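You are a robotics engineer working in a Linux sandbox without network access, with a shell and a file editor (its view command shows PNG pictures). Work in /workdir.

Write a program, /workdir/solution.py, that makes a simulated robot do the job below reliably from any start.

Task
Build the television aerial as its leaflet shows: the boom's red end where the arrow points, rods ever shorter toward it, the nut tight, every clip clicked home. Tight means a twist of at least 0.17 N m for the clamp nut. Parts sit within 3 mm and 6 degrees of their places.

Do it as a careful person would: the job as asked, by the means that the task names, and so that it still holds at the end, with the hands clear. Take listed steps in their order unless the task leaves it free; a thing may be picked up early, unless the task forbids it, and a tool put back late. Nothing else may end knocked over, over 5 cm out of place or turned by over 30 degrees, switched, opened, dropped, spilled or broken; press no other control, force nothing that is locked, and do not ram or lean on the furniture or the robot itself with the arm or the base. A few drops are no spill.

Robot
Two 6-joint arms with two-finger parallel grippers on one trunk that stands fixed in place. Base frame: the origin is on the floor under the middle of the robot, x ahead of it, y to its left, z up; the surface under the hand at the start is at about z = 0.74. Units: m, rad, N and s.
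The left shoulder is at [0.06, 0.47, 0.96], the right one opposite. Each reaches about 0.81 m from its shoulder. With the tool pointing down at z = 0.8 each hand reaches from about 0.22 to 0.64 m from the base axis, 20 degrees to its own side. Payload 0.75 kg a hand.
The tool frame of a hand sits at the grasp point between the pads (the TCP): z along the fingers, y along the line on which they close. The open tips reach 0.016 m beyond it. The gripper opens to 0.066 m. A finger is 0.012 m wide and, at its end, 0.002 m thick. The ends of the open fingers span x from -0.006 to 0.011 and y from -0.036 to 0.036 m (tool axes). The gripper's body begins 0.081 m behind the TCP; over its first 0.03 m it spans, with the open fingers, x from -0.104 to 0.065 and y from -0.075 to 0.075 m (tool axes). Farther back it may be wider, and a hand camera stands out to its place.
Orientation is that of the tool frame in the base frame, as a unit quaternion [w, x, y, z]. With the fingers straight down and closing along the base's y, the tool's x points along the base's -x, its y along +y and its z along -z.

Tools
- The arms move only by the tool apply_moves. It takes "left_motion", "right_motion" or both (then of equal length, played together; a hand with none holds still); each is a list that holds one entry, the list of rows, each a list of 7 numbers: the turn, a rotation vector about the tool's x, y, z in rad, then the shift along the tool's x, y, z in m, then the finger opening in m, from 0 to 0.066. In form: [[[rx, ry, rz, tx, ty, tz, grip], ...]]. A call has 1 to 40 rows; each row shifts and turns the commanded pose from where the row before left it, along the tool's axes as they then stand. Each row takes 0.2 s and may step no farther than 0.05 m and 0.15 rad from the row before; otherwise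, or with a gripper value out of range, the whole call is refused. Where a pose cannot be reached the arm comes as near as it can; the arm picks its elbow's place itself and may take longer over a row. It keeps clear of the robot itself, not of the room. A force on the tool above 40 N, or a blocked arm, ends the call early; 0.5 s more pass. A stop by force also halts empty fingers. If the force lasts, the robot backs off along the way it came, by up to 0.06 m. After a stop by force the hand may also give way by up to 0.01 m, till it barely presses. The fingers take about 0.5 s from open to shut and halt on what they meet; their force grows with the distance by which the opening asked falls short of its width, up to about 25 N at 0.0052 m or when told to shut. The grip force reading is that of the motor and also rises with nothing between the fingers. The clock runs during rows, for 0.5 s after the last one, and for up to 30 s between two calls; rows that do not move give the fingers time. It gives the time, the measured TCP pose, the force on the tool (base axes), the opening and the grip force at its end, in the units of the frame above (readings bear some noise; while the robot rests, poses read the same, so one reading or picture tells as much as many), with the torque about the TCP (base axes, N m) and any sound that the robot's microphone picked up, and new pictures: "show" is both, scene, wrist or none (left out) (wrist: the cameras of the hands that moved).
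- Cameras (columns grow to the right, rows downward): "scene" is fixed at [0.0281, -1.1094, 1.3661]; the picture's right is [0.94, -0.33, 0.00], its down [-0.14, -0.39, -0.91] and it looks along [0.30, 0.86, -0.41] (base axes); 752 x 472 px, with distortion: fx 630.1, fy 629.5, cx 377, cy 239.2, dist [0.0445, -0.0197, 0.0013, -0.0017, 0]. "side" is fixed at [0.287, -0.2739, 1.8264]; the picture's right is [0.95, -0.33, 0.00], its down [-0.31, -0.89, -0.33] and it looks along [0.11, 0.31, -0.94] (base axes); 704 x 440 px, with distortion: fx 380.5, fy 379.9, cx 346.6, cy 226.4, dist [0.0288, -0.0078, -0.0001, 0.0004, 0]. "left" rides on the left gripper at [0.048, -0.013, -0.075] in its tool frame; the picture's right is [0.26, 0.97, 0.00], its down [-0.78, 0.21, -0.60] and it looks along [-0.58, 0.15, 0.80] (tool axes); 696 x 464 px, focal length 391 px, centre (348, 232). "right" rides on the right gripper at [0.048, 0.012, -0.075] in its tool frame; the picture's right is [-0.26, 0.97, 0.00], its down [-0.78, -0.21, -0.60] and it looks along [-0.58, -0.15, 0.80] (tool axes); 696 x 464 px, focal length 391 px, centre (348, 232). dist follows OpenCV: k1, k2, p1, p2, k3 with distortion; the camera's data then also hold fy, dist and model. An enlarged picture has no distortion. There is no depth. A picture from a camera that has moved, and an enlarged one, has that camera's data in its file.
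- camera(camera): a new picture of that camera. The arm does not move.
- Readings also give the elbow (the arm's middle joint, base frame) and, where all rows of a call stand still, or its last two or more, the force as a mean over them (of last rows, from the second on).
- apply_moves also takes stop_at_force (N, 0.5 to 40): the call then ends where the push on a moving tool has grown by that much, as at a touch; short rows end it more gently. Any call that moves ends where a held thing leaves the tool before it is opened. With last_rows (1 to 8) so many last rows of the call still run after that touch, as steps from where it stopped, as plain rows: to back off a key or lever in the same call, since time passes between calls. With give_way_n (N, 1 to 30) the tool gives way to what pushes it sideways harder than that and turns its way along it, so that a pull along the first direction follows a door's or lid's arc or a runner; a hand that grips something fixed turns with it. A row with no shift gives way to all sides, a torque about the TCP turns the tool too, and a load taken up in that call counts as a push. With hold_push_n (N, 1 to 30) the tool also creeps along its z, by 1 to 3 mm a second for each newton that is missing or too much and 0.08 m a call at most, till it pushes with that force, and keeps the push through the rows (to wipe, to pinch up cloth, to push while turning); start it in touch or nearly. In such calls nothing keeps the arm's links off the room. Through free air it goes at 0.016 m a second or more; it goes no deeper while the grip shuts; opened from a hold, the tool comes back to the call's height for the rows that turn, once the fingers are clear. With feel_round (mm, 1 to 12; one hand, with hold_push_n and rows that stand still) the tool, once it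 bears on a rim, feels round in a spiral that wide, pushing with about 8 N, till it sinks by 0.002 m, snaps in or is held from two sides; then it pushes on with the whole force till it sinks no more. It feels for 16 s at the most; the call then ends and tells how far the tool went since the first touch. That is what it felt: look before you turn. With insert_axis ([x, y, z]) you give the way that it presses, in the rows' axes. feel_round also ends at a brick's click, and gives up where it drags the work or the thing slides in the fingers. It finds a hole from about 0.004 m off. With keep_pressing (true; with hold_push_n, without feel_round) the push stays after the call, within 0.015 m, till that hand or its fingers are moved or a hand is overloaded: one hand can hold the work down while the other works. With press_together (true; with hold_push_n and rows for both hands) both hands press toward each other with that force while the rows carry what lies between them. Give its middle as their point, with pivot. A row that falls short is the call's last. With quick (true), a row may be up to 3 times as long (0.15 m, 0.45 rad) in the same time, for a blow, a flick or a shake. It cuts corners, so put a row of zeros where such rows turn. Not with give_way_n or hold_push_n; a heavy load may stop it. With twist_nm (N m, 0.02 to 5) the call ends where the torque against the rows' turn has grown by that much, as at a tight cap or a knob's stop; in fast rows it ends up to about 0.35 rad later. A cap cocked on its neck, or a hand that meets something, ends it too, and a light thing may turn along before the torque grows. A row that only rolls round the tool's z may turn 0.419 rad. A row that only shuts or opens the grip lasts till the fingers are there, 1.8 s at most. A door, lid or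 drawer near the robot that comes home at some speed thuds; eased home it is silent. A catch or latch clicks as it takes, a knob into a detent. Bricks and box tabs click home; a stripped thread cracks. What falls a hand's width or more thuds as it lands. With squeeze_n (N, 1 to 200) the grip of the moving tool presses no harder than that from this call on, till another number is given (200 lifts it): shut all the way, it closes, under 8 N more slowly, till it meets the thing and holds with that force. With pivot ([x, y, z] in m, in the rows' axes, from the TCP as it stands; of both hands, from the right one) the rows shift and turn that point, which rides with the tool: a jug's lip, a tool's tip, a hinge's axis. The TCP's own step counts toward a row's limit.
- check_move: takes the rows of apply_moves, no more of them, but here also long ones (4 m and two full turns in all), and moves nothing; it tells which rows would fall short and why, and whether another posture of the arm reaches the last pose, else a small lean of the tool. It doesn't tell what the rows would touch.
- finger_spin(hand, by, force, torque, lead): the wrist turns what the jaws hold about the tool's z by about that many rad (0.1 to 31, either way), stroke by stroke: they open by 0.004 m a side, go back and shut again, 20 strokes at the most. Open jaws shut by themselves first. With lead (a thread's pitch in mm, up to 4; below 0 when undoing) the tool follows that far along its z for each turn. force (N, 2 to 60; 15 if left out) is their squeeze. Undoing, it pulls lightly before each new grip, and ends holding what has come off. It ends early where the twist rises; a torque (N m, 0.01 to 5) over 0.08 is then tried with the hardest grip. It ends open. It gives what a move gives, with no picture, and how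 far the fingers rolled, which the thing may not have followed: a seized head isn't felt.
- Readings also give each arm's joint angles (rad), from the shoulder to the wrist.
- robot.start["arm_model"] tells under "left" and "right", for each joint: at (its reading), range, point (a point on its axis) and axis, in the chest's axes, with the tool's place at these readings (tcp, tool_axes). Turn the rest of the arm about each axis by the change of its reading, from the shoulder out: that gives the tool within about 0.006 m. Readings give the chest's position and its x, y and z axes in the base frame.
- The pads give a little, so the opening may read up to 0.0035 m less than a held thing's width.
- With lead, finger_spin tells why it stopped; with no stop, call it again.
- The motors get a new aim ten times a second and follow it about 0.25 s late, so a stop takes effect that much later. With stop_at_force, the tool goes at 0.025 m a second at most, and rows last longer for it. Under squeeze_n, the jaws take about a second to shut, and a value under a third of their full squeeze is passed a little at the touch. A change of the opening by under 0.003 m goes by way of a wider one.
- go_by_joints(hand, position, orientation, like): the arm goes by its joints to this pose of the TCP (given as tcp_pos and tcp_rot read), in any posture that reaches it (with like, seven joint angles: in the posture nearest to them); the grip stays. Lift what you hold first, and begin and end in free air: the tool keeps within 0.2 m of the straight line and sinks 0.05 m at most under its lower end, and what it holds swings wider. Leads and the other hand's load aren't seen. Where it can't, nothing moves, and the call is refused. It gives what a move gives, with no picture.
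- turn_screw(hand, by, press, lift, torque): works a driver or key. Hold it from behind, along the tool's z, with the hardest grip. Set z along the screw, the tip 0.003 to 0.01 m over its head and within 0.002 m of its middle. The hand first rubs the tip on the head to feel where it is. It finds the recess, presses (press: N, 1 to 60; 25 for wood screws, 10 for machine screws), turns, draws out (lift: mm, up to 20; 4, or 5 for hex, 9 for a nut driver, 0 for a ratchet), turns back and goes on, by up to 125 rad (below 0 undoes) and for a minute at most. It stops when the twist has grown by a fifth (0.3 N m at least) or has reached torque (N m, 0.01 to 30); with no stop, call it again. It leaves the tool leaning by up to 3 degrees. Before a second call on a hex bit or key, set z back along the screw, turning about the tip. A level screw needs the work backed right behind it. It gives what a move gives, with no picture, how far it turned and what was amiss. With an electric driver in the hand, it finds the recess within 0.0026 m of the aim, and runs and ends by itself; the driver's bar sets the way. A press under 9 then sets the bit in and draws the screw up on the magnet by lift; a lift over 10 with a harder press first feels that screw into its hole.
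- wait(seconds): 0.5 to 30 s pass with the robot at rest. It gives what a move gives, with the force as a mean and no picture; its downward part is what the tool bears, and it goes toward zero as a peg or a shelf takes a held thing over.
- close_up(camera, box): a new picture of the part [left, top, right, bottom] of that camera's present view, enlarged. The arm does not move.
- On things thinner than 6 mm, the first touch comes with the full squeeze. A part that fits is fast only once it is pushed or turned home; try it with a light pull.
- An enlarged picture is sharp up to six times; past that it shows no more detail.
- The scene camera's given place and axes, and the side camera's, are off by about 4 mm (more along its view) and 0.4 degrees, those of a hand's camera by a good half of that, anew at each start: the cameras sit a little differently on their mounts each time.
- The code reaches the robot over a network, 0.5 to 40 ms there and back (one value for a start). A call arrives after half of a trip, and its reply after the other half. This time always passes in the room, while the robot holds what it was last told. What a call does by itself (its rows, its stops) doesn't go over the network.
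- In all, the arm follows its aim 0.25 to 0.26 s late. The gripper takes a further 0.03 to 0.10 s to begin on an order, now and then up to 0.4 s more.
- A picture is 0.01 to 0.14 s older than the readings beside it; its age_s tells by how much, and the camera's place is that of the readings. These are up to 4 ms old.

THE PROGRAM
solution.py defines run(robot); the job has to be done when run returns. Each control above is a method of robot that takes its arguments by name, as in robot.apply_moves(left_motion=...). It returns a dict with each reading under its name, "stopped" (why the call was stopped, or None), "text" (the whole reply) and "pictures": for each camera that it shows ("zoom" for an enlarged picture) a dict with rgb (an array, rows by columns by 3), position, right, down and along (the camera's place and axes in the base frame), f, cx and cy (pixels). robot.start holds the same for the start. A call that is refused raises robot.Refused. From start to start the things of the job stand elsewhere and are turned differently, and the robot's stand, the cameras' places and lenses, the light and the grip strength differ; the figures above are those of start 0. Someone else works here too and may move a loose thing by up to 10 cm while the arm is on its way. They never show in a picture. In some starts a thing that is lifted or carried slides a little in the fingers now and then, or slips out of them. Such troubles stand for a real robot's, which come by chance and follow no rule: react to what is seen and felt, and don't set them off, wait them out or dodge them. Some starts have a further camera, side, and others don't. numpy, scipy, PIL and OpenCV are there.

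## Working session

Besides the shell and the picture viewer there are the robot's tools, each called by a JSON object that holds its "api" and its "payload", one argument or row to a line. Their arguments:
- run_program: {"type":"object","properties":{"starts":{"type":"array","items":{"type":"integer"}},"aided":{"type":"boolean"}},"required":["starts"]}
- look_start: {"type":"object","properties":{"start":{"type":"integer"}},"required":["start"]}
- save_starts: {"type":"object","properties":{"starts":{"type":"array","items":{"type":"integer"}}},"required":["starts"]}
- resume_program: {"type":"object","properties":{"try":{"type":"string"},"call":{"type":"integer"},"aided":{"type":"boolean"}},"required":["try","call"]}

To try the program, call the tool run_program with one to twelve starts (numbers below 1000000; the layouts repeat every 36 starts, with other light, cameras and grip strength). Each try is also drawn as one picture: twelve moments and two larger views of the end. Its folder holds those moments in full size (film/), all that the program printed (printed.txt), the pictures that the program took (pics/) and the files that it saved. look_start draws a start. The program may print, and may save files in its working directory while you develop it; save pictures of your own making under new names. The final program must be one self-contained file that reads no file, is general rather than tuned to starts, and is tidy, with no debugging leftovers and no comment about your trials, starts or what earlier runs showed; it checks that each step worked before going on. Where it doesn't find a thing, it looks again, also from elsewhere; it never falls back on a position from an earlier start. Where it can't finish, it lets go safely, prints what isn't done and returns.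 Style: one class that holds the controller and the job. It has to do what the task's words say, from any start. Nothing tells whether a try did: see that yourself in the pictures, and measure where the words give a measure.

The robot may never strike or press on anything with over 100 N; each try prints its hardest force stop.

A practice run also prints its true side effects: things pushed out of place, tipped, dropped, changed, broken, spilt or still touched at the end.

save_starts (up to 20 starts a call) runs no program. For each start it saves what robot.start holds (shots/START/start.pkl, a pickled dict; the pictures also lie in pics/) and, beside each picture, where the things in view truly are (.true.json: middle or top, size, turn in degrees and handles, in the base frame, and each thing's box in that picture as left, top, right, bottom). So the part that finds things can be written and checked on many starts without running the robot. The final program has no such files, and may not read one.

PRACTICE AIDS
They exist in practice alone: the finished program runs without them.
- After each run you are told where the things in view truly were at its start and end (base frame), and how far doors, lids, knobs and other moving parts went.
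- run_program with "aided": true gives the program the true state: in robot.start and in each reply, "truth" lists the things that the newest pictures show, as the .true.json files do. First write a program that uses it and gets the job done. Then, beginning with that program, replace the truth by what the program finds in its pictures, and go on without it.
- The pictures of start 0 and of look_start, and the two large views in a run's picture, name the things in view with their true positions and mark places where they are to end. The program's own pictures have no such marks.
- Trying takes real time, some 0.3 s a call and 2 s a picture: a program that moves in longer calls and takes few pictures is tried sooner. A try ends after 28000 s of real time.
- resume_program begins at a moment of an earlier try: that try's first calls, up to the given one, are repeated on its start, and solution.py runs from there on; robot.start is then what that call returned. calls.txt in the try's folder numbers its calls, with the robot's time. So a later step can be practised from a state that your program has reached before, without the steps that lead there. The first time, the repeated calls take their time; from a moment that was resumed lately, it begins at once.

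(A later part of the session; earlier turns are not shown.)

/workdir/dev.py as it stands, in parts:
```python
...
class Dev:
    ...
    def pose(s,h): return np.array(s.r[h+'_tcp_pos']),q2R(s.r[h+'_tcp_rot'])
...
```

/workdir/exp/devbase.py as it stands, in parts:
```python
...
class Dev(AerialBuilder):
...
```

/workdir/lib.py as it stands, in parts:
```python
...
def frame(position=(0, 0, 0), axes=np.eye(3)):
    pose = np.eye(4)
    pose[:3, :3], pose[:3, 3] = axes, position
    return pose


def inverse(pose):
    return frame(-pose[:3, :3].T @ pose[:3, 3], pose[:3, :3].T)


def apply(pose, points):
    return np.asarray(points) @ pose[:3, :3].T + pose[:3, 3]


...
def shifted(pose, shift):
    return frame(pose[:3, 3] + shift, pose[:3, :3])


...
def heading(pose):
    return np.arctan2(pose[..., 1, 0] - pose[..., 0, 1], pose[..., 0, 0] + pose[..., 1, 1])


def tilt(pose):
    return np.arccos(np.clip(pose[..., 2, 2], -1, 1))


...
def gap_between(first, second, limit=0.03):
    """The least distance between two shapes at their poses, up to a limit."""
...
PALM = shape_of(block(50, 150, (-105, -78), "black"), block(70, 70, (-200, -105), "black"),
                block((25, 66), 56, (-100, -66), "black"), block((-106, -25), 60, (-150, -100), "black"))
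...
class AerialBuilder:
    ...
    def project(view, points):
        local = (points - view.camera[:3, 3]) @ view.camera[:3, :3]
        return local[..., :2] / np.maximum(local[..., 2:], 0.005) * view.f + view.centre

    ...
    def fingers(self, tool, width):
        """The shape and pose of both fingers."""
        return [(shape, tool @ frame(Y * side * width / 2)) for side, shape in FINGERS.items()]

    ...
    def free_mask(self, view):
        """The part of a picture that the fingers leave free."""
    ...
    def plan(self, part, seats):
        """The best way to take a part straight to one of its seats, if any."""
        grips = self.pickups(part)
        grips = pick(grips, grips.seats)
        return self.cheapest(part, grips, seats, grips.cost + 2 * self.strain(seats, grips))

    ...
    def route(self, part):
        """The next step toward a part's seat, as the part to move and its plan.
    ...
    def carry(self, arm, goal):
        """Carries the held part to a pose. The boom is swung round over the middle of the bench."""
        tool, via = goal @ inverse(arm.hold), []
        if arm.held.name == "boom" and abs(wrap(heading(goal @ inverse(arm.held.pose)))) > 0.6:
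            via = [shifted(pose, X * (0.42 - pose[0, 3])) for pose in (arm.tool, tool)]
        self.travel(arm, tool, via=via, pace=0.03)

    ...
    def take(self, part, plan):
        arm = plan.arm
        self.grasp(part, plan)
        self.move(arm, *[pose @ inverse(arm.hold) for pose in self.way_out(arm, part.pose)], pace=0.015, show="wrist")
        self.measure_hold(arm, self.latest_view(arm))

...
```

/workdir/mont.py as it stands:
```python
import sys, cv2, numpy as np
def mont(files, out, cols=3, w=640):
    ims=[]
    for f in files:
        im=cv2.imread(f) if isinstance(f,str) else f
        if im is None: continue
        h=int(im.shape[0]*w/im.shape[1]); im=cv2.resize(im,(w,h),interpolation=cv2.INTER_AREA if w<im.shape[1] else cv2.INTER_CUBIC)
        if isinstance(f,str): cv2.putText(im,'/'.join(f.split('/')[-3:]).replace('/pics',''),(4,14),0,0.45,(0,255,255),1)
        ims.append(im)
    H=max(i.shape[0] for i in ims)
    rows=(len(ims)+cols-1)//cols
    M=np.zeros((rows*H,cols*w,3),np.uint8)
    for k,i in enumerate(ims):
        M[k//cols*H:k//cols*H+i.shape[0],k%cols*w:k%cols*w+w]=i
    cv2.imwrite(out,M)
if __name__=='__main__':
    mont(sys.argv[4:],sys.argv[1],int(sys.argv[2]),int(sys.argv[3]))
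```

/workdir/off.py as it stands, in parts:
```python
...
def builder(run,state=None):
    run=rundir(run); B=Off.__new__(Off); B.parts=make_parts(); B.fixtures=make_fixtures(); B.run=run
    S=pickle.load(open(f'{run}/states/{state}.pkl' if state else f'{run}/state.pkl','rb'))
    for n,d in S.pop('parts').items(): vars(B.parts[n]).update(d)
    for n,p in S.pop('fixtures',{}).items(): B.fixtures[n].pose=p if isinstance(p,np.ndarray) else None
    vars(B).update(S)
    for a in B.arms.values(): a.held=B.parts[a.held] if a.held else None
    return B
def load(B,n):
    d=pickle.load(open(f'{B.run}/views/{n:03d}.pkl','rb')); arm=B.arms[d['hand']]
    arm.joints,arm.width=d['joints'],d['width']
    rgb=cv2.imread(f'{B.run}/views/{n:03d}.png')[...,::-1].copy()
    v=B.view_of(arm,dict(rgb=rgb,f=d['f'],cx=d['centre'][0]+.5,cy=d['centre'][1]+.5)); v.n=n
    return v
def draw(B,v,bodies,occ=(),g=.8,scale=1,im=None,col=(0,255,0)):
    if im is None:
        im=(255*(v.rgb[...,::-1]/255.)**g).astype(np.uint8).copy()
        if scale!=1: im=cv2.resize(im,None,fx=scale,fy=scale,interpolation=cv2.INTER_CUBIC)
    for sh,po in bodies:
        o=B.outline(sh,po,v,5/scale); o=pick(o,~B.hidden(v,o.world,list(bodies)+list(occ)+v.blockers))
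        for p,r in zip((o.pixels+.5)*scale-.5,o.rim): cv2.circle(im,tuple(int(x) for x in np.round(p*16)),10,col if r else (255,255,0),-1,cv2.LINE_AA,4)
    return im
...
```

```bash
cd /workdir && export OMP_NUM_THREADS=1 && sed -n 1,40p runs/048_start53/log.txt | cut -c1-150 | grep -v settle | head -32; grep -n "track dipole\|track balun\|track cover\|track washer\|track nut" runs/048_start53/log.txt | cut -c1-70; python3 - <<'E'
from off import *
B=builder('048_start53',521)
for n in ('bracket','dipole','cover','balun','low reflector','high reflector','foot','washer'): p=B.parts[n]; print(n,p.pose[:3,3]*1e3,round(np.degrees(heading(p.pose))),None if p.source is None else p.source[:3,3]*1e3)
E
python3 off.py 048_start53 f6 v202 f295 v205
```

```text
[40.2 c15] hand left [105.1 100.6  94.3] [-0.4 -2.8  0.3 -4.7 -1.5 -1.7] 0.609
[40.2 c15] hand right [103.7 100.4  95.9] [ 2.7  0.7 -3.1  2.1  4.8  2.3] 0.595
[40.2 c15] calibrated 1217 0.277
[40.2 c15]  f0 find foot v [26, 27] 0.64 of 0 [0.]
[40.2 c15]  f1 fixture pink mat v [26, 27] 0.67 of 155 [0.]
[40.2 c15]  f2 fixture cream mat v [26, 27] 0.00 of 0 [0.]
[40.2 c15]  f3 fixture cradle v [26, 27] 0.00 of 0 [0.]
[40.2 c15]  f4 find boom v [26, 27] 0.77 of 0 [0.]
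[40.2 c15]  f5 find dipole v [23, 11] 0.57 of 202 [0.]
[40.2 c15]  f6 find bracket v [17, 4] 0.52 of 131 [0.]
[40.2 c15]  f7 find cover v [27, 8] 0.75 of 57 [0.]
[40.2 c15]  f8 find balun v [15, 13] 0.34 of 85 [0.]
[40.2 c15]  f9 find knob v [13, 15] 0.76 of 35 [0.]
[40.2 c15]  f10 find nut v [19, 4] 0.77 of 44 [0.]
[40.2 c15]  f11 find washer v [11, 15] 0.67 of 24 [0.]
[40.2 c15]  f12 find low reflector v [13, 9] 0.57 of 87 [0.]
[40.2 c15]  f13 find high reflector v [13, 9] 0.58 of 104 [0.]
[40.2 c15]  f14 find brown director v [6, 0] 0.60 of 69 [0.]
[40.2 c15]  f15 find red director v [24, 22] 0.47 of 85 [0.]
[40.2 c15]  f16 find orange director v [26, 20] 0.46 of 64 [0.]
[40.2 c15]  f17 find yellow director v [20, 0] 0.50 of 72 [0.]
[40.2 c15]  f18 find green director v [22, 18] 0.47 of 55 [0.]
[40.2 c15]  f19 find blue director v [22, 16] 0.48 of 48 [0.]
[40.2 c15]  f20 find purple director v [19, 24] 0.50 of 76 [0.]
[40.2 c15]  f21 find grey director v [24, 0] 0.46 of 94 [0.]
[40.2 c15] MISSING []
[40.2 c15] SAVED  real 225 cpu 40 MB 494
[40.2 c15] shift nut right 0.72 [ 298.4 -153.7  740.4] -153
[77.9 c17]  f22 track nut v [28] 0.52 of 98 [ 0.5 -0.3 -0.3 -0.1  0.2 -5.2]
[79.5 c18]  f23 track nut v [28, 29] 0.59 of 143 [ 0.3 -0.1 -0.1 -0.  -0.3 -7.1]
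[84.0 c21] gripped nut 20.4 22 32.7
[84.0 c21]    off [-0.8  0.7  0.4  0.7 -2.  -2.6]
29:[77.9 c17]  f22 track nut v [28] 0.52 of 98 [ 0.5 -0.3 -0.3 -0.1  0
30:[79.5 c18]  f23 track nut v [28, 29] 0.59 of 143 [ 0.3 -0.1 -0.1 -0
37:[99.8 c29]  f26 track nut v [32] 0.76 of 98 [-0.9  0.1  0.3  0.1 -0
104:[191.1 c83]  f60 track washer v [54] 0.57 of 52 [-0.1 -0.3 -0.   0
105:[192.5 c84]  f61 track washer v [54, 55] 0.54 of 71 [-0.2  0.   0.
149:[229.0 c116]  f85 track nut v [68] 0.76 of 96 [ 0.3 -0.1  0.3  0. 
150:[230.4 c117]  f86 track nut v [68, 69] 0.74 of 136 [-0.3 -0.2 -0.3
482:[880.2 c466]  f254 track dipole v [178] 0.53 of 618 [-5.3 -0.3 -0.
483:[881.4 c467]  f255 track dipole v [178, 179] 0.52 of 704 [ 0.2  0.
506:[908.7 c484]  f265 track balun v [185] 0.42 of 224 [-4.4 -0.2  0.1
507:[910.1 c485]  f266 track balun v [185, 186] 0.38 of 311 [-0.3 -0.3
529:[934.5 c501]  f278 track cover v [193] 0.89 of 151 [-0.1 -0.6  0.2
530:[935.9 c502]  f279 track cover v [193, 194] 0.90 of 205 [ 0.1 -0. 
bracket [ 393.61 -298.22  748.45] -171 None
dipole [ 430.03 -235.99  805.68] 90 [ 511.1  -275.48  746.73]
cover [ 430.01 -236.1   818.68] -90 [ 595.86 -182.17  740.37]
balun [ 430.01 -236.1   818.68] -90 [ 320.18 -401.68  748.07]
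low reflector [ 603.17 -356.12  748.42] 176 None
high reflector [ 452.62 -413.8   748.41] 74 None
foot [430.25 -98.43 741.66] 90 [550.77  47.4  739.39]
washer [430.09 -99.07 815.96] -90 [ 334.2  -336.5   755.64]
```

View /workdir/tmp/m.png

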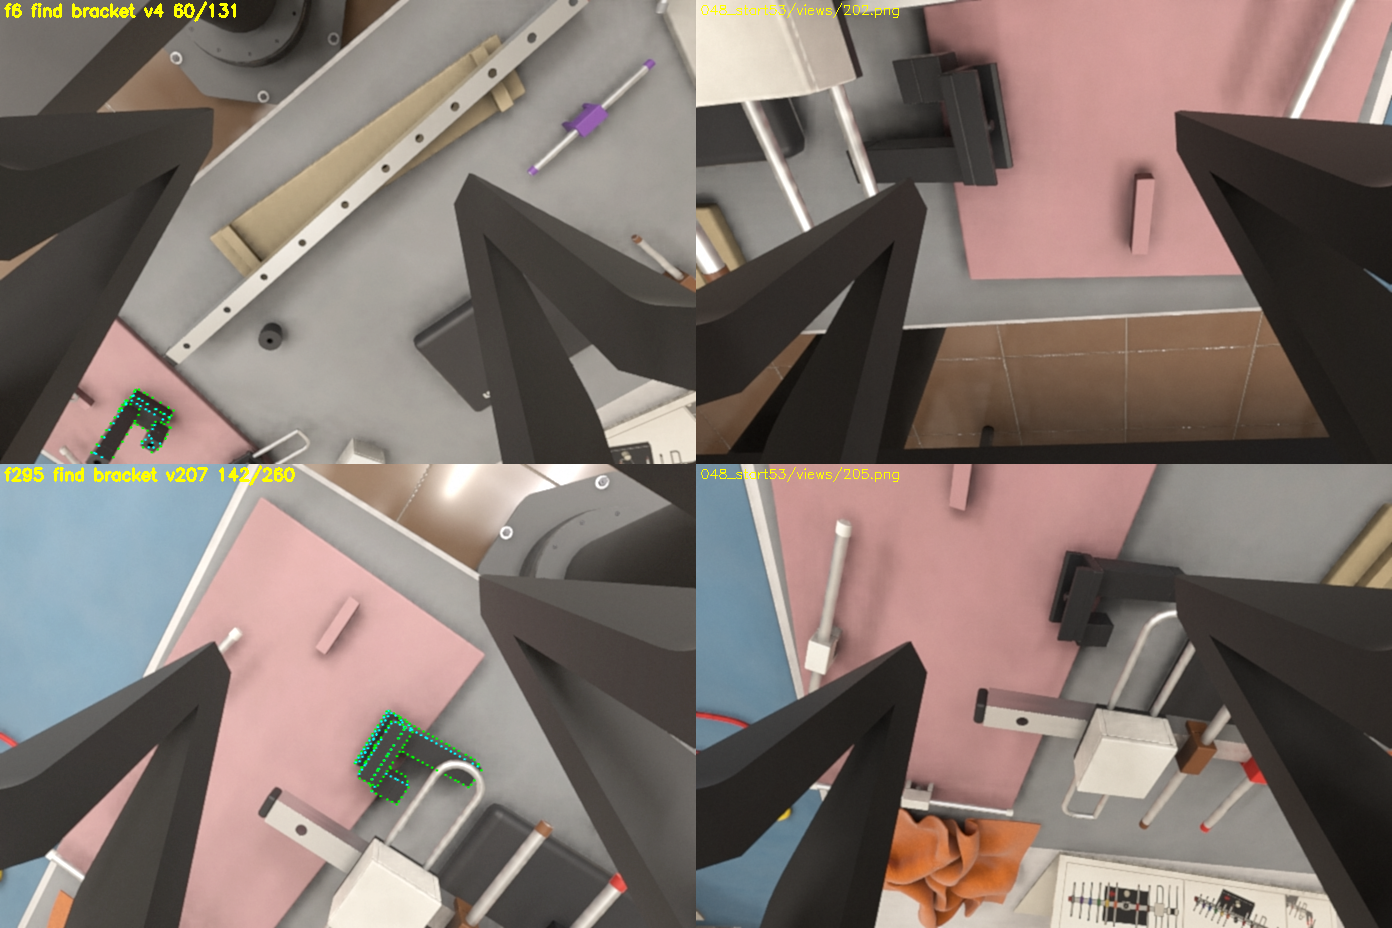

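```bash
cd /workdir && export OMP_NUM_THREADS=1 && cat > tmp/t3.py <<'E'
from off import *
import sys
run,name,state=sys.argv[1:4]; lo,hi=int(sys.argv[4]),int(sys.argv[5])
B=builder(run,state); p=B.parts[name]; ims=[]
c=apply(p.pose,p.shape.centre)
for n in range(lo,hi):
    v=load(B,n); px=B.project(v,c); d=(c-v.camera[:3,3])@v.camera[:3,2]
    if d>0 and 0<px[0]<696 and 0<px[1]<464 and B.free_mask(v)[int(px[1]),int(px[0])]:
        im=draw(B,v,[(p.shape,p.pose)]); im=cv2.getRectSubPix(im,(260,200),(float(px[0]),float(px[1]))); cv2.putText(im,f'v{n}',(4,16),0,.55,(0,255,255),2); ims.append(im)
print(len(ims)); ims=ims[::len(ims)//30+1]
mont(ims,'tmp/m.png',6,230)
E
python3 tmp/t3.py 048_start53 bracket 521 28 203
```

```text
42
```

View /workdir/tmp/m.png

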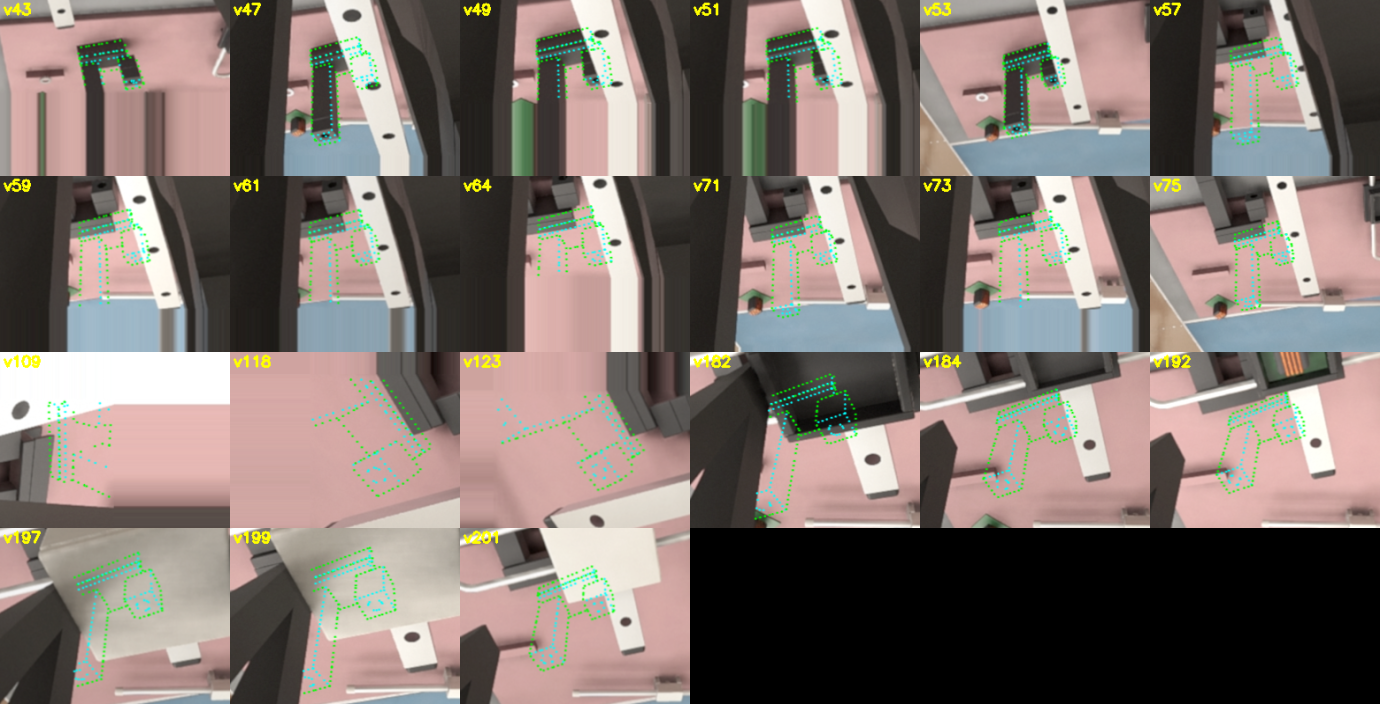

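```bash
cd /workdir && export OMP_NUM_THREADS=1 && sed -n 102,122p runs/048_start53/log.txt | cut -c1-150; cat > tmp/t1.py <<'E'
from off import *
B=builder('048_start53',82)
w=B.parts['washer']; br=B.parts['bracket']
print(w.pose[:3,3]*1e3, br.pose[:3,3]*1e3, np.degrees(heading(br.pose)), tilt(br.pose))
_,p=B.route(w); t=w.pose@p.grip.tool
print(p.cost,p.opening,t)
loc=inverse(t)@br.pose
print('post top in tool', apply(loc,np.array([[.014,0,.071],[-.02,0,.035],[0,0,0]]))*1e3)
for op in (0.066,0.03,0.012):
  for back in (0,0.012,0.03,0.07):
    tt=t@frame(-Z*back)
    print(op,back,[round(float(gap_between((s,q),(br.shape,br.pose),0.05))*1e3,1) for s,q in [*B.fingers(tt,op),(PALM,tt)]])
ims=[draw(B,load(B,n),[(br.shape,br.pose)]) for n in (54,55,56,57)]
mont(ims,'tmp/m.png',2,696)
E
python3 tmp/t1.py; grep -n "" runs/048_start53/readings.txt | sed -n 83,96p | cut -c1-220
```

```text
[187.1 c82] SAVED  real 413 cpu 47 MB 494
[187.1 c82] seat washer right 1.7 [   0.5    0.2 -100. ]
[191.1 c83]  f60 track washer v [54] 0.57 of 52 [-0.1 -0.3 -0.   0.  -0.  -1. ]
[192.5 c84]  f61 track washer v [54, 55] 0.54 of 71 [-0.2  0.   0.2  0.  -0.2 -2.2]
[194.5 c85]    settle [ 1.3  0.   0.4 -0.8 -5.2  0.2] -2
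[195.8 c86]    settle [-2.5 -1.1 -1.1 -0.9  3.3 -0.9] -0.8
[197.3 c87]    settle [ 0.8  0.7  0.2  2.1 -0.6  1.3] -0.6
[198.4 c88] gripped washer 10.9 12 33
[198.4 c88]    off [-1.   0.1 -0.2  0.5 -1.5 -6.6]
[199.9 c89]  f62 hold washer v [56] 0.53 of 73 [-0.   0.   0.1 -0.5 -4.2 -0.2]
[203.9 c91]  f63 hold washer v [57] 0.57 of 75 [-0.2  0.  -0.1  1.1  1.9  0.2]
[203.9 c91]  f64 track foot v [57] 0.69 of 592 [-0.2 -0.8 -1.3 -2.  -0.3  7.8]
[203.9 c91] sight washer [  1.4  -3.8  38.4 -13.8   1.8  -0.5]
[204.9 c93]  f65 hold washer v [58] 0.63 of 74 [ 0.1  0.  -0.  -0.9 -1.5 -0.1]
[204.9 c93]  f66 track foot v [57, 58] 0.64 of 630 [-0.1 -0.   0.3 -1.3 -0.   0. ]
[204.9 c93] sight washer [-1.4  0.9 26.4  4.6  4.4  0.6]
[205.8 c95]  f67 hold washer v [59] 0.65 of 74 [ 0.  -0.  -0.  -0.3 -2.7 -0.1]
[205.8 c95]  f68 track foot v [58, 59] 0.64 of 609 [-0.   0.   0.5  0.9 -0.3 -0.2]
[205.8 c95] sight washer [-1.2  0.8 21.9  1.3 -2.4  0.8]
[207.8 c97]  f69 hold washer v [60] 0.55 of 75 [ 0.1  0.  -0.2  0.6 -9.2  0.4]
[207.8 c97]  f70 track foot v [59, 60] 0.63 of 567 [ 0.2  0.2  0.1 -0.2  0.4  0.9]
[ 334.5  -336.19  755.42] [ 393.61 -298.22  748.45] -171.3801081322185 0.0017617415881604154
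1.6960494968957098 0.03 [[-0.99 -0.16 -0.    0.34]
 [-0.16  0.99 -0.   -0.34]
 [ 0.   -0.   -1.    0.77]
 [ 0.    0.    0.    1.  ]]
post top in tool [[-47.12  27.92 -49.7 ]
 [-81.18  27.46 -13.76]
 [-61.24  27.77  21.28]]
0.066 0 [48.6, 13.1, 28.3]
0.066 0.012 [47.4, 16.4, 40.3]
0.066 0.03 [46.3, 18.1, 50.0]
0.066 0.07 [50.0, 28.9, 50.0]
0.03 0 [32.5, 13.1, 28.3]
0.03 0.012 [33.1, 16.2, 40.3]
0.03 0.03 [33.2, 17.8, 50.0]
0.03 0.07 [36.4, 28.8, 50.0]
0.012 0 [26.2, 13.1, 28.3]
0.012 0.012 [27.9, 16.1, 40.3]
0.012 0.03 [28.6, 17.7, 50.0]
0.012 0.07 [29.2, 28.6, 50.0]
83:c79 183.5 r [ 430.5 -100.6  827.4] F [ 2.6  3.8 -1.6] T [-10.   1.   2.] q [ 45.   42.2  70.4   1.2  67.7 134.1] w 14.6 33
84:c80 184.8 r [ 430.2 -100.3  827.6] F [5.7 6.3 1.1] T [-26.  17.  -1.] q [ 45.   42.1  70.4   1.3  67.7 134.1] w 33.7 0
85:c81 186.2 r [ 429.3 -101.2  856.4] F [ 0.8  1.2 -6.8] T [ 24. -21.  -2.] q [ 45.   39.6  69.2   1.3  71.4 134.1] w 33.7 0
86:c82 187.1 r [ 429.9 -100.8  896.8] F [-0.2  1.1 -7. ] T [ 23. -20.   1.] q [ 44.9  37.1  65.7   1.3  77.2 134.1] w 65.6 0
87:c83 191.1 r [ 339.1 -335.3  844.4] F [1.8 0.5 5.1] T [-9. 30. -1.] q [ 25.9   6.2 127.6   1.   46.2  15. ] w 65.6 0
88:c84 192.5 r [ 338.3 -335.9  795.3] F [ 1.5 -0.2  6.2] T [-18.  29.  14.] q [ 25.8  13.9 129.7   1.1  36.5  15.2] w 29.6 0
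89:c85 194.5 r [ 336.1 -336.   769.6] F [-4.5 -1.9 -2. ] T [ 11. -32.   1.] q [ 25.9  18.5 130.1   1.3  32.1  15. ] w 29.6 0
90:c86 195.8 r [ 340.  -334.9  771. ] F [ 6.4  2.5 -0.8] T [-17.  28.  -4.] q [ 25.9  18.5 129.6   0.9  32.2  15.3] w 29.6 0
91:c87 197.3 r [ 336.6 -336.7  769.7] F [-0.8 -0.1 -0.6] T [ 5. -3. -1.] q [ 25.9  18.4 130.2   0.8  31.9  15.5] w 29.6 0
92:c88 198.4 r [ 336.5 -336.2  769.8] F [-2.7 -1.3 -0.2] T [  7. -25.  -5.] q [ 25.9  18.4 130.2   1.1  31.9  15.6] w 10.9 33
93:c89 199.9 r [ 335.5 -336.5  808.5] F [-0.2 -1.2 -8.8] T [ 17. -26.  -4.] q [ 26.1  11.6 129.5   0.7  39.6  16. ] w 10.5 33
94:c90 203.9 r [ 426.5 -101.2  866. ] F [-6.4 -7.3  2.4] T [-15.  26.   3.] q [ 45.1  38.8  68.8   1.6  73.  133.5] w 10.5 33
95:c92 204.9 r [431.  -98.4 854.3] F [0.2 0.3 4. ] T [-17.  29.  -3.] q [ 45.2  40.1  68.8   1.   70.9 133.7] w 10.5 33
96:c94 205.8 r [430.9 -98.6 850.3] F [-2.5 -3.1  4.1] T [-22.  27.  -2.] q [ 45.2  40.5  68.8   1.   70.7 133.7] w 10.5 33
```

View /workdir/tmp/m.png

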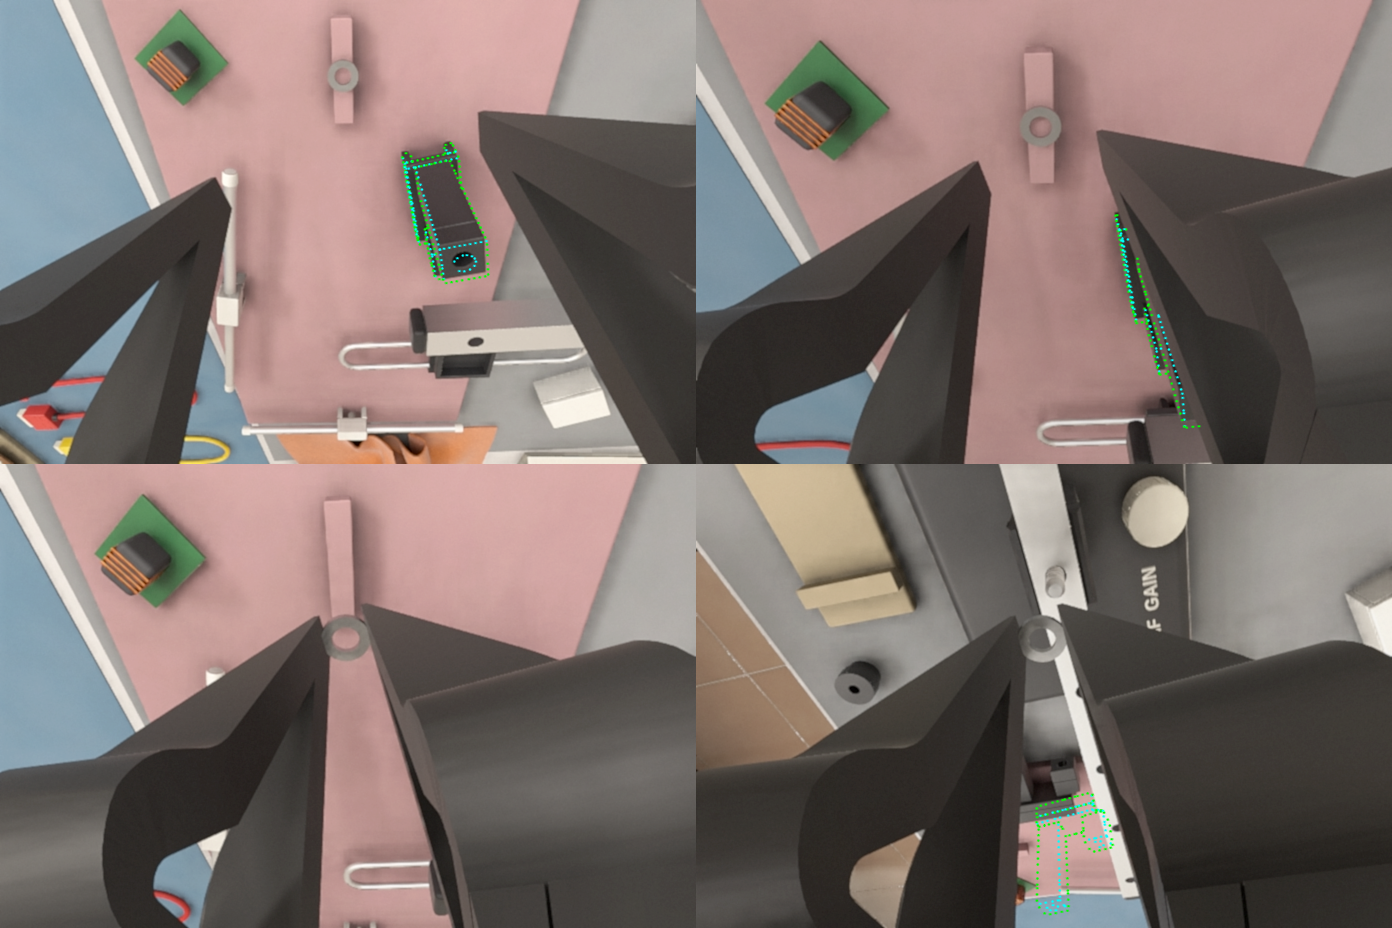

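```bash
cd /workdir && ls runs/*/pics 2>/dev/null | grep -i zoom | wc -l; ls runs/00[0-9]_start0/pics | head -80 | tr '\n' ' '; ls shots | tr '\n' ' '; ls shots/1/pics; cat shots/1/pics/000_scene.json | head -c 600
```

```text
252
runs/001_start0/pics: 000_left.json 000_left.png 000_right.json 000_right.png 000_scene.json 000_scene.png 000_side.json 000_side.png 001_zoom.json 001_zoom.png 002_zoom.json 002_zoom.png 003_zoom.json 003_zoom.png 004_zoom.json 004_zoom.png 005_zoom.json 005_zoom.png  runs/003_start0/pics: 000_left.json 000_left.png 000_right.json 000_right.png 000_scene.json 000_scene.png 000_side.json 000_side.png 001_right.json 001_right.png 001_scene.json 001_scene.png 002_zoom.json 002_zoom.png 003_zoom.json 003_zoom.png 004_zoom.json 004_zoom.png 005_zoom.json 005_zoom.png 006_zoom.json 006_zoom.png 007_zoom.json 007_zoom.png 008_zoom.json 008_zoom.png 009_zoom.json 009_zoom.png 010_zoom.json 010_zoom.png  runs/004_start0/pics: 000_left.json 000_left.png 000_right.json 000_right.png 000_scene.json 000_scene.png 000_side.json 000_side.png 001_right.json 001_right.png 001_scene.json 001_scene.png 002_zoom.json 002_zoom.png 003_zoom.json 003_zoom.png 004_zoom.json 004_zoom.png 005_zoom.json 005_zoom.png 006_zoom.json 006_zoom.png 007_zoom.json 007_zoom.png 008_zoom.json 008_zoom.png 009_zoom.json 0 1 10 11 12 13 14 15 16 17 18 19 2 3 4 5 6 7 8 9 000_left.json
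000_left.png
000_left.true.json
000_right.json
000_right.png
000_right.true.json
000_scene.json
000_scene.png
000_scene.true.json
000_side.json
000_side.png
000_side.true.json
{"position": [0.264, -0.8579, 1.1664], "right": [0.9763, -0.2163, 0.0], "down": [-0.0758, -0.3422, -0.9365], "along": [0.2026, 0.9144, -0.3505], "f": 606.9, "cx": 377.0, "cy": 239.2, "fy": 606.3, "dist": [0.0445, -0.0197, 0.0013, -0.0017, 0], "model": "radial", "age_s": 0.038}
```

```bash
cd /workdir && cat exp/devbase.py exp/res.py exp/full.py build.py; sed -n 80,92p runs/048_start53/calls.txt | cut -c1-200; cat runs/048_start53/pics/000_scene.json
```

```text
import fcntl, gc, ctypes, resource, pickle, time, os, traceback
np.set_printoptions(precision=1, suppress=True, linewidth=220)
MUTABLE = ('pose', 'fitting', 'source', 'lost', 'shifts', 'spoiled', 'mirages')
MAXT, MAXREAL = 14, 3600
class Enough(Exception): pass
class Dev(AerialBuilder):
    def __init__(self, robot, state=None):
        self.logf = open('log.txt', 'w'); self.nview = 0; self.t0 = time.time(); self.truth = {}; self.nfit = 0; self.restored = state is not None
        for d in ('views', 'fits', 'states'): os.makedirs(d, exist_ok=True)
        if state is None: return super().__init__(robot)
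        self.robot = robot; self.pops = 0; self.sited, self.sound, self.loose_place, self.clicks = False, None, np.zeros(3), 0; self.parts = make_parts()
        S = pickle.load(open(state, 'rb')); self.fixtures = make_fixtures()
        for n, d in S.pop('parts').items(): vars(self.parts[n]).update(d)
        for n, p in S.pop('fixtures').items(): self.fixtures[n].pose = p
        S.setdefault('loose_place', S.pop('pop_place', np.zeros(3))); vars(self).update(S)
        for a in self.arms.values(): a.held = self.parts[a.held] if a.held else None
        self.read(robot.start)
    def calibrate(self, views):
        self.lock = open('/tmp/aerial_lock%d' % (os.getpid() // 3 % 2), 'a'); fcntl.flock(self.lock, fcntl.LOCK_EX)
        super().calibrate(views)
    def look_over(self):
        if not self.restored:
            try: super().look_over()
            finally: self.found = None; gc.collect(); ctypes.CDLL('libc.so.6').malloc_trim(0); self.lock.close()
            self.say('MISSING', [n for n, p in self.parts.items() if p.pose is None])
    def save(self, tag=''):
        S = {k: getattr(self, k) for k in ('table', 'station', 'tight', 'sited', 'sound', 'loose_place', 'clicks', 'pops')}
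        S['arms'] = {h: Record(**{**vars(a), 'held': a.held.name if a.held else None}) for h, a in self.arms.items()}
        S['parts'] = {n: {k: getattr(p, k) for k in MUTABLE} for n, p in self.parts.items()}
        S['fixtures'] = {n: f.pose for n, f in self.fixtures.items()}
        pickle.dump(S, open('states/%d.pkl' % self.robot._n, 'wb')); pickle.dump(S, open('state.pkl', 'wb')); self.say('SAVED', tag, 'real', int(time.time() - self.t0), 'cpu', int(time.process_time()), 'MB', resource.getrusage(0).ru_maxrss // 1024)
    def seat(self, part, plan):
        super().seat(part, plan); self.say('DONE', part.name)
    troubles = 0
    def say(self, *a):
        self.say0(*a)
        if a[0] == 'TROUBLE': self.troubles += 1
        if a[0] == 'SAVED' and a[1] != 'end' and (self.troubles >= MAXT or time.time() - self.t0 > MAXREAL): raise Enough()
    def say0(self, *a):
        print('[%s c%d]' % (self.reply.get('time_s'), self.robot._n), *[('%.3g' % x if isinstance(x, float) else x) for x in a], file=self.logf, flush=True)
    def fit(self, shape, pose, views, weight, around=(), reaches=(9, 5, 3), slack=VIEW_SLACK):
        found = super().fit(shape, pose, views, weight, around, reaches, slack)
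        found.last = (pose, [getattr(v, 'n', -1) for v in views], weight, reaches, slack)
        return found
    def note(self, what, part, found, step):
        pickle.dump((what, part.name, {n: (p.pose, p.fitting) for n, p in self.parts.items()}, found.last, found), open('fits/%d.pkl' % self.nfit, 'wb'))
        self.say(' f%d' % self.nfit, what, part.name, 'v', found.last[1][-2:], '%.2f of %d' % (found.met[-1] / (found.shown[-1] + 8) if what != 'find' else found.score, found.shown[-1]), step * 1e3); self.nfit += 1
    def read(self, reply):
        super().read(reply)
        with open('readings.txt', 'a') as f:
            for h, a in self.arms.items():
                if not a.parked: print('c%d' % self.robot._n, reply['time_s'], h[0], a.tool[:3, 3] * 1e3, 'F', np.array(reply[h + '_ft_force']), 'T', np.array(reply[h + '_wrist_torque']) * 100, 'q', np.degrees(a.joints), 'w %.1f %.0f' % (a.width * 1e3, reply[h + '_finger_force']), file=f)
        for t in reply.get('truth', []): self.truth[t['name']] = t
        extra = [l for l in reply['text'].split('\n') if not l.startswith(('left_', 'right_', 'time_s', 'chest', 'stops so far')) and 'joints allow' not in l]
        if extra or reply['stopped']: self.say('   ROBOT', extra or reply['stopped'])
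    def view_of(self, arm, picture):
        v = super().view_of(arm, picture); v.n = self.nview; self.nview += 1
        cv2.imwrite('views/%03d.png' % v.n, v.rgb[..., ::-1], [cv2.IMWRITE_PNG_COMPRESSION, 1])
        pickle.dump(dict(hand=arm.hand, joints=v.joints, width=v.width, f=v.f, centre=v.centre, call=self.robot._n), open('views/%03d.pkl' % v.n, 'wb'))
        return v
def at(x, y, z, d): return frame([x, y, z], turn(Z * np.radians(d)))
def whole(robot, state=None):
    B = Dev(robot, state)
    try: B.build()
    except Enough: print('ABORT')
    except Exception: B.say(traceback.format_exc()); print('CRASH')
    B.save('end'); print('troubles', B.troubles)
import glob
def run(robot):
    """resumes from the saved state whose tool position agrees with the robot's"""
    def miss(f):
        S = pickle.load(open(f, 'rb'))
        return sum(np.abs(np.delete(robot.start[h + '_joint angles'], 2) * JOINT_SIGNS[h] - S['arms'][h].joints).sum() for h in HANDS)
    whole(robot, min(open('/workdir/tmp/resume.txt').read().split(), key=miss))
def run(robot): whole(robot)
"""build.py [exp/foo.py]: concatenates src/ into lib.py; solution.py = lib + final run() or a dev experiment"""
import glob,sys
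lib=''.join(open(f).read() for f in sorted(glob.glob('/workdir/src/*.py')))
open('/workdir/lib.py','w').write(lib)
if len(sys.argv)>1:
    if sys.argv[1]!='lib':
        open('/workdir/solution.py','w').write(lib+'\n\n'+open('/workdir/exp/devbase.py').read()+'\n\n'+open(sys.argv[1]).read())
else:
    lib=''.join(l for l in lib.splitlines(True) if '#DEV' not in l)
    open('/workdir/solution.py','w').write(lib+'\n\ndef run(robot):\n    AerialBuilder(robot).build()\n')
80 186.2 s apply_moves
81 187.1 s apply_moves
82 191.1 s apply_moves
83 192.5 s apply_moves
84 194.5 s apply_moves
85 195.8 s apply_moves
86 197.3 s apply_moves
87 198.4 s apply_moves
88 199.9 s apply_moves
89 203.9 s apply_moves
90 203.9 s camera
91 204.9 s apply_moves
92 204.9 s camera
{"position": [0.0071, 0.847, 1.2156], "right": [-0.8075, -0.5899, 0.0], "down": [-0.2394, 0.3277, -0.9139], "along": [0.5392, -0.738, -0.4058], "f": 583.2, "cx": 377.0, "cy": 239.2, "fy": 582.5, "dist": [0.0445, -0.0197, 0.0013, -0.0017, 0], "model": "radial", "age_s": 0.045}
```

```bash
cd /workdir && cat > exp/e_br.py <<'E'
def run(robot):
    B = Dev(robot, '/workdir/runs/048_start53/states/82.pkl')
    cam = robot.camera(camera='scene')['pictures']['scene']
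    def snap(tag):
        c = np.array([0.37, -0.31, 0.83]) - cam['position']
        u, v = cam['cx'] + cam['f'] * (c @ cam['right']) / (c @ cam['along']), cam['cy'] + cam['f'] * (c @ cam['down']) / (c @ cam['along'])
        r = robot.close_up(camera='scene', box=[int(u - 75), int(v - 55), int(u + 75), int(v + 45)])
        t = [t for t in r.get('truth', []) if 'bracket' in t['name']]
        print(tag, B.arms['right'].tool[:3, 3] * 1e3, [x.get('middle') for x in t])
    follow = B.follow
    def f2(paths, **kw):
        follow(paths, **kw); snap(robot._n)
    B.follow = f2
    w = B.parts['washer']; _, plan = B.route(w)
    B.take(w, plan)
    B.carry(plan.arm, shifted(plan.goal, Z * (w.entry + 0.025)))
E
python3 build.py exp/e_br.py
```

```text
(no output)
```

{"api": "resume_program", "payload": {
  "try": "048_start53",
  "call": 81,
  "aided": true
}}

```text
start 53: the program ran to its end; ended at 204 s after 15 calls; force stops 0; side effects: aerial washer is still touched; picture: runs/049_start53/film.png
truly, at the start (base frame, m): aerial foot middle [0.546, 0.051, 0.784], turned 92.0 degrees; aerial boom middle [0.339, 0.001, 0.763], turned 95.0 degrees; washer middle [0.332, -0.334, 0.757], turned -94.0 degrees; balun board middle [0.323, -0.399, 0.756], turned 33.0 degrees; clamp nut middle [0.405, -0.142, 0.748], turned -45.0 degrees; gain knob middle [0.296, -0.339, 0.756], turned 80.0 degrees; brown director middle [0.598, 0.195, 0.75], turned -75.0 degrees; red director middle [0.413, 0.358, 0.758], turned 1.0 degrees; orange director middle [0.57, 0.375, 0.758], turned -179.0 degrees; yellow director middle [0.348, 0.416, 0.758], turned 12.0 degrees; green director middle [0.456, 0.41, 0.758], turned -174.0 degrees; blue director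 middle [0.697, 0.39, 0.75], turned -53.0 degrees; purple director middle [0.407, 0.185, 0.75], turned 9.0 degrees; grey director middle [0.33, 0.291, 0.758], turned 45.0 degrees; folded dipole middle [0.513, -0.272, 0.758], turned 178.0 degrees; dipole cover middle [0.592, -0.178, 0.75], turned 25.0 degrees
truly, at the end (base frame, m): aerial foot middle [0.426, -0.095, 0.784], turned 90.0 degrees; aerial boom middle [0.427, -0.092, 0.807], turned 90.0 degrees; washer middle [0.425, -0.096, 0.853], turned 166.0 degrees; balun board middle [0.32, -0.402, 0.756], turned 30.0 degrees; clamp nut middle [0.295, -0.152, 0.748], turned 154.0 degrees; gain knob middle [0.466, -0.095, 0.773], turned -72.0 degrees; brown director middle [0.598, 0.195, 0.75], turned -75.0 degrees; red director middle [0.413, 0.358, 0.758], turned 1.0 degrees; orange director middle [0.57, 0.375, 0.758], turned -179.0 degrees; yellow director middle [0.348, 0.416, 0.758], turned 12.0 degrees; green director middle [0.456, 0.41, 0.758], turned -174.0 degrees; blue director middle [0.697, 0.39, 0.75], turned -53.0 degrees; purple director middle [0.407, 0.185, 0.75], turned 9.0 degrees; grey director middle [0.33, 0.291, 0.758], turned 45.0 degrees; folded dipole middle [0.509, -0.271, 0.758], turned 179.0 degrees; dipole cover middle [0.592, -0.178, 0.75], turned 25.0 degrees
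3 [ 339.3 -335.2  844.2] []
5 [ 339.2 -334.8  796.4] []
7 [ 338.7 -335.3  771. ] []
9 [ 338.2 -335.9  769.8] []
11 [ 338.2 -335.7  769.9] []
13 [ 338.2 -336.2  807.8] []
15 [ 428.8 -102.9  865.7] []
```

```bash
cd /workdir && ls runs/049_start53/pics | grep zoom.png | tr '\n' ' '; python3 -c "
from mont import mont; import glob
mont(sorted(glob.glob('runs/049_start53/pics/*zoom.png')),'tmp/m.png',3,560)"; cat runs/049_start53/log.txt | cut -c1-150
```

```text
107_zoom.png 109_zoom.png 111_zoom.png 113_zoom.png 116_zoom.png 118_zoom.png 120_zoom.png [192.5 c4]  f0 track washer v [0] 0.52 of 52 [-0.2 -0.2  0.1  0.1 -0.1 -0.4]
[193.9 c6]  f1 track washer v [0, 1] 0.52 of 71 [ 0.  -0.1  0.2  0.  -0.2 -1. ]
[195.9 c8]    settle [-1.2 -0.6 -1.  -6.   4.4  4.8] -0.7
[197.5 c10]    settle [-0.7  0.   0.1  0.3  3.1  4.2] -0.4
[198.6 c12] gripped washer 10.5 12 32.2
[198.6 c12]    off [  0.7  -0.1  -0.1   0.7   2.7 -10.9]
[200.2 c14]  f2 hold washer v [2] 0.55 of 74 [-0.1  0.   0.1 -0.3 -0.4  0.1]
```

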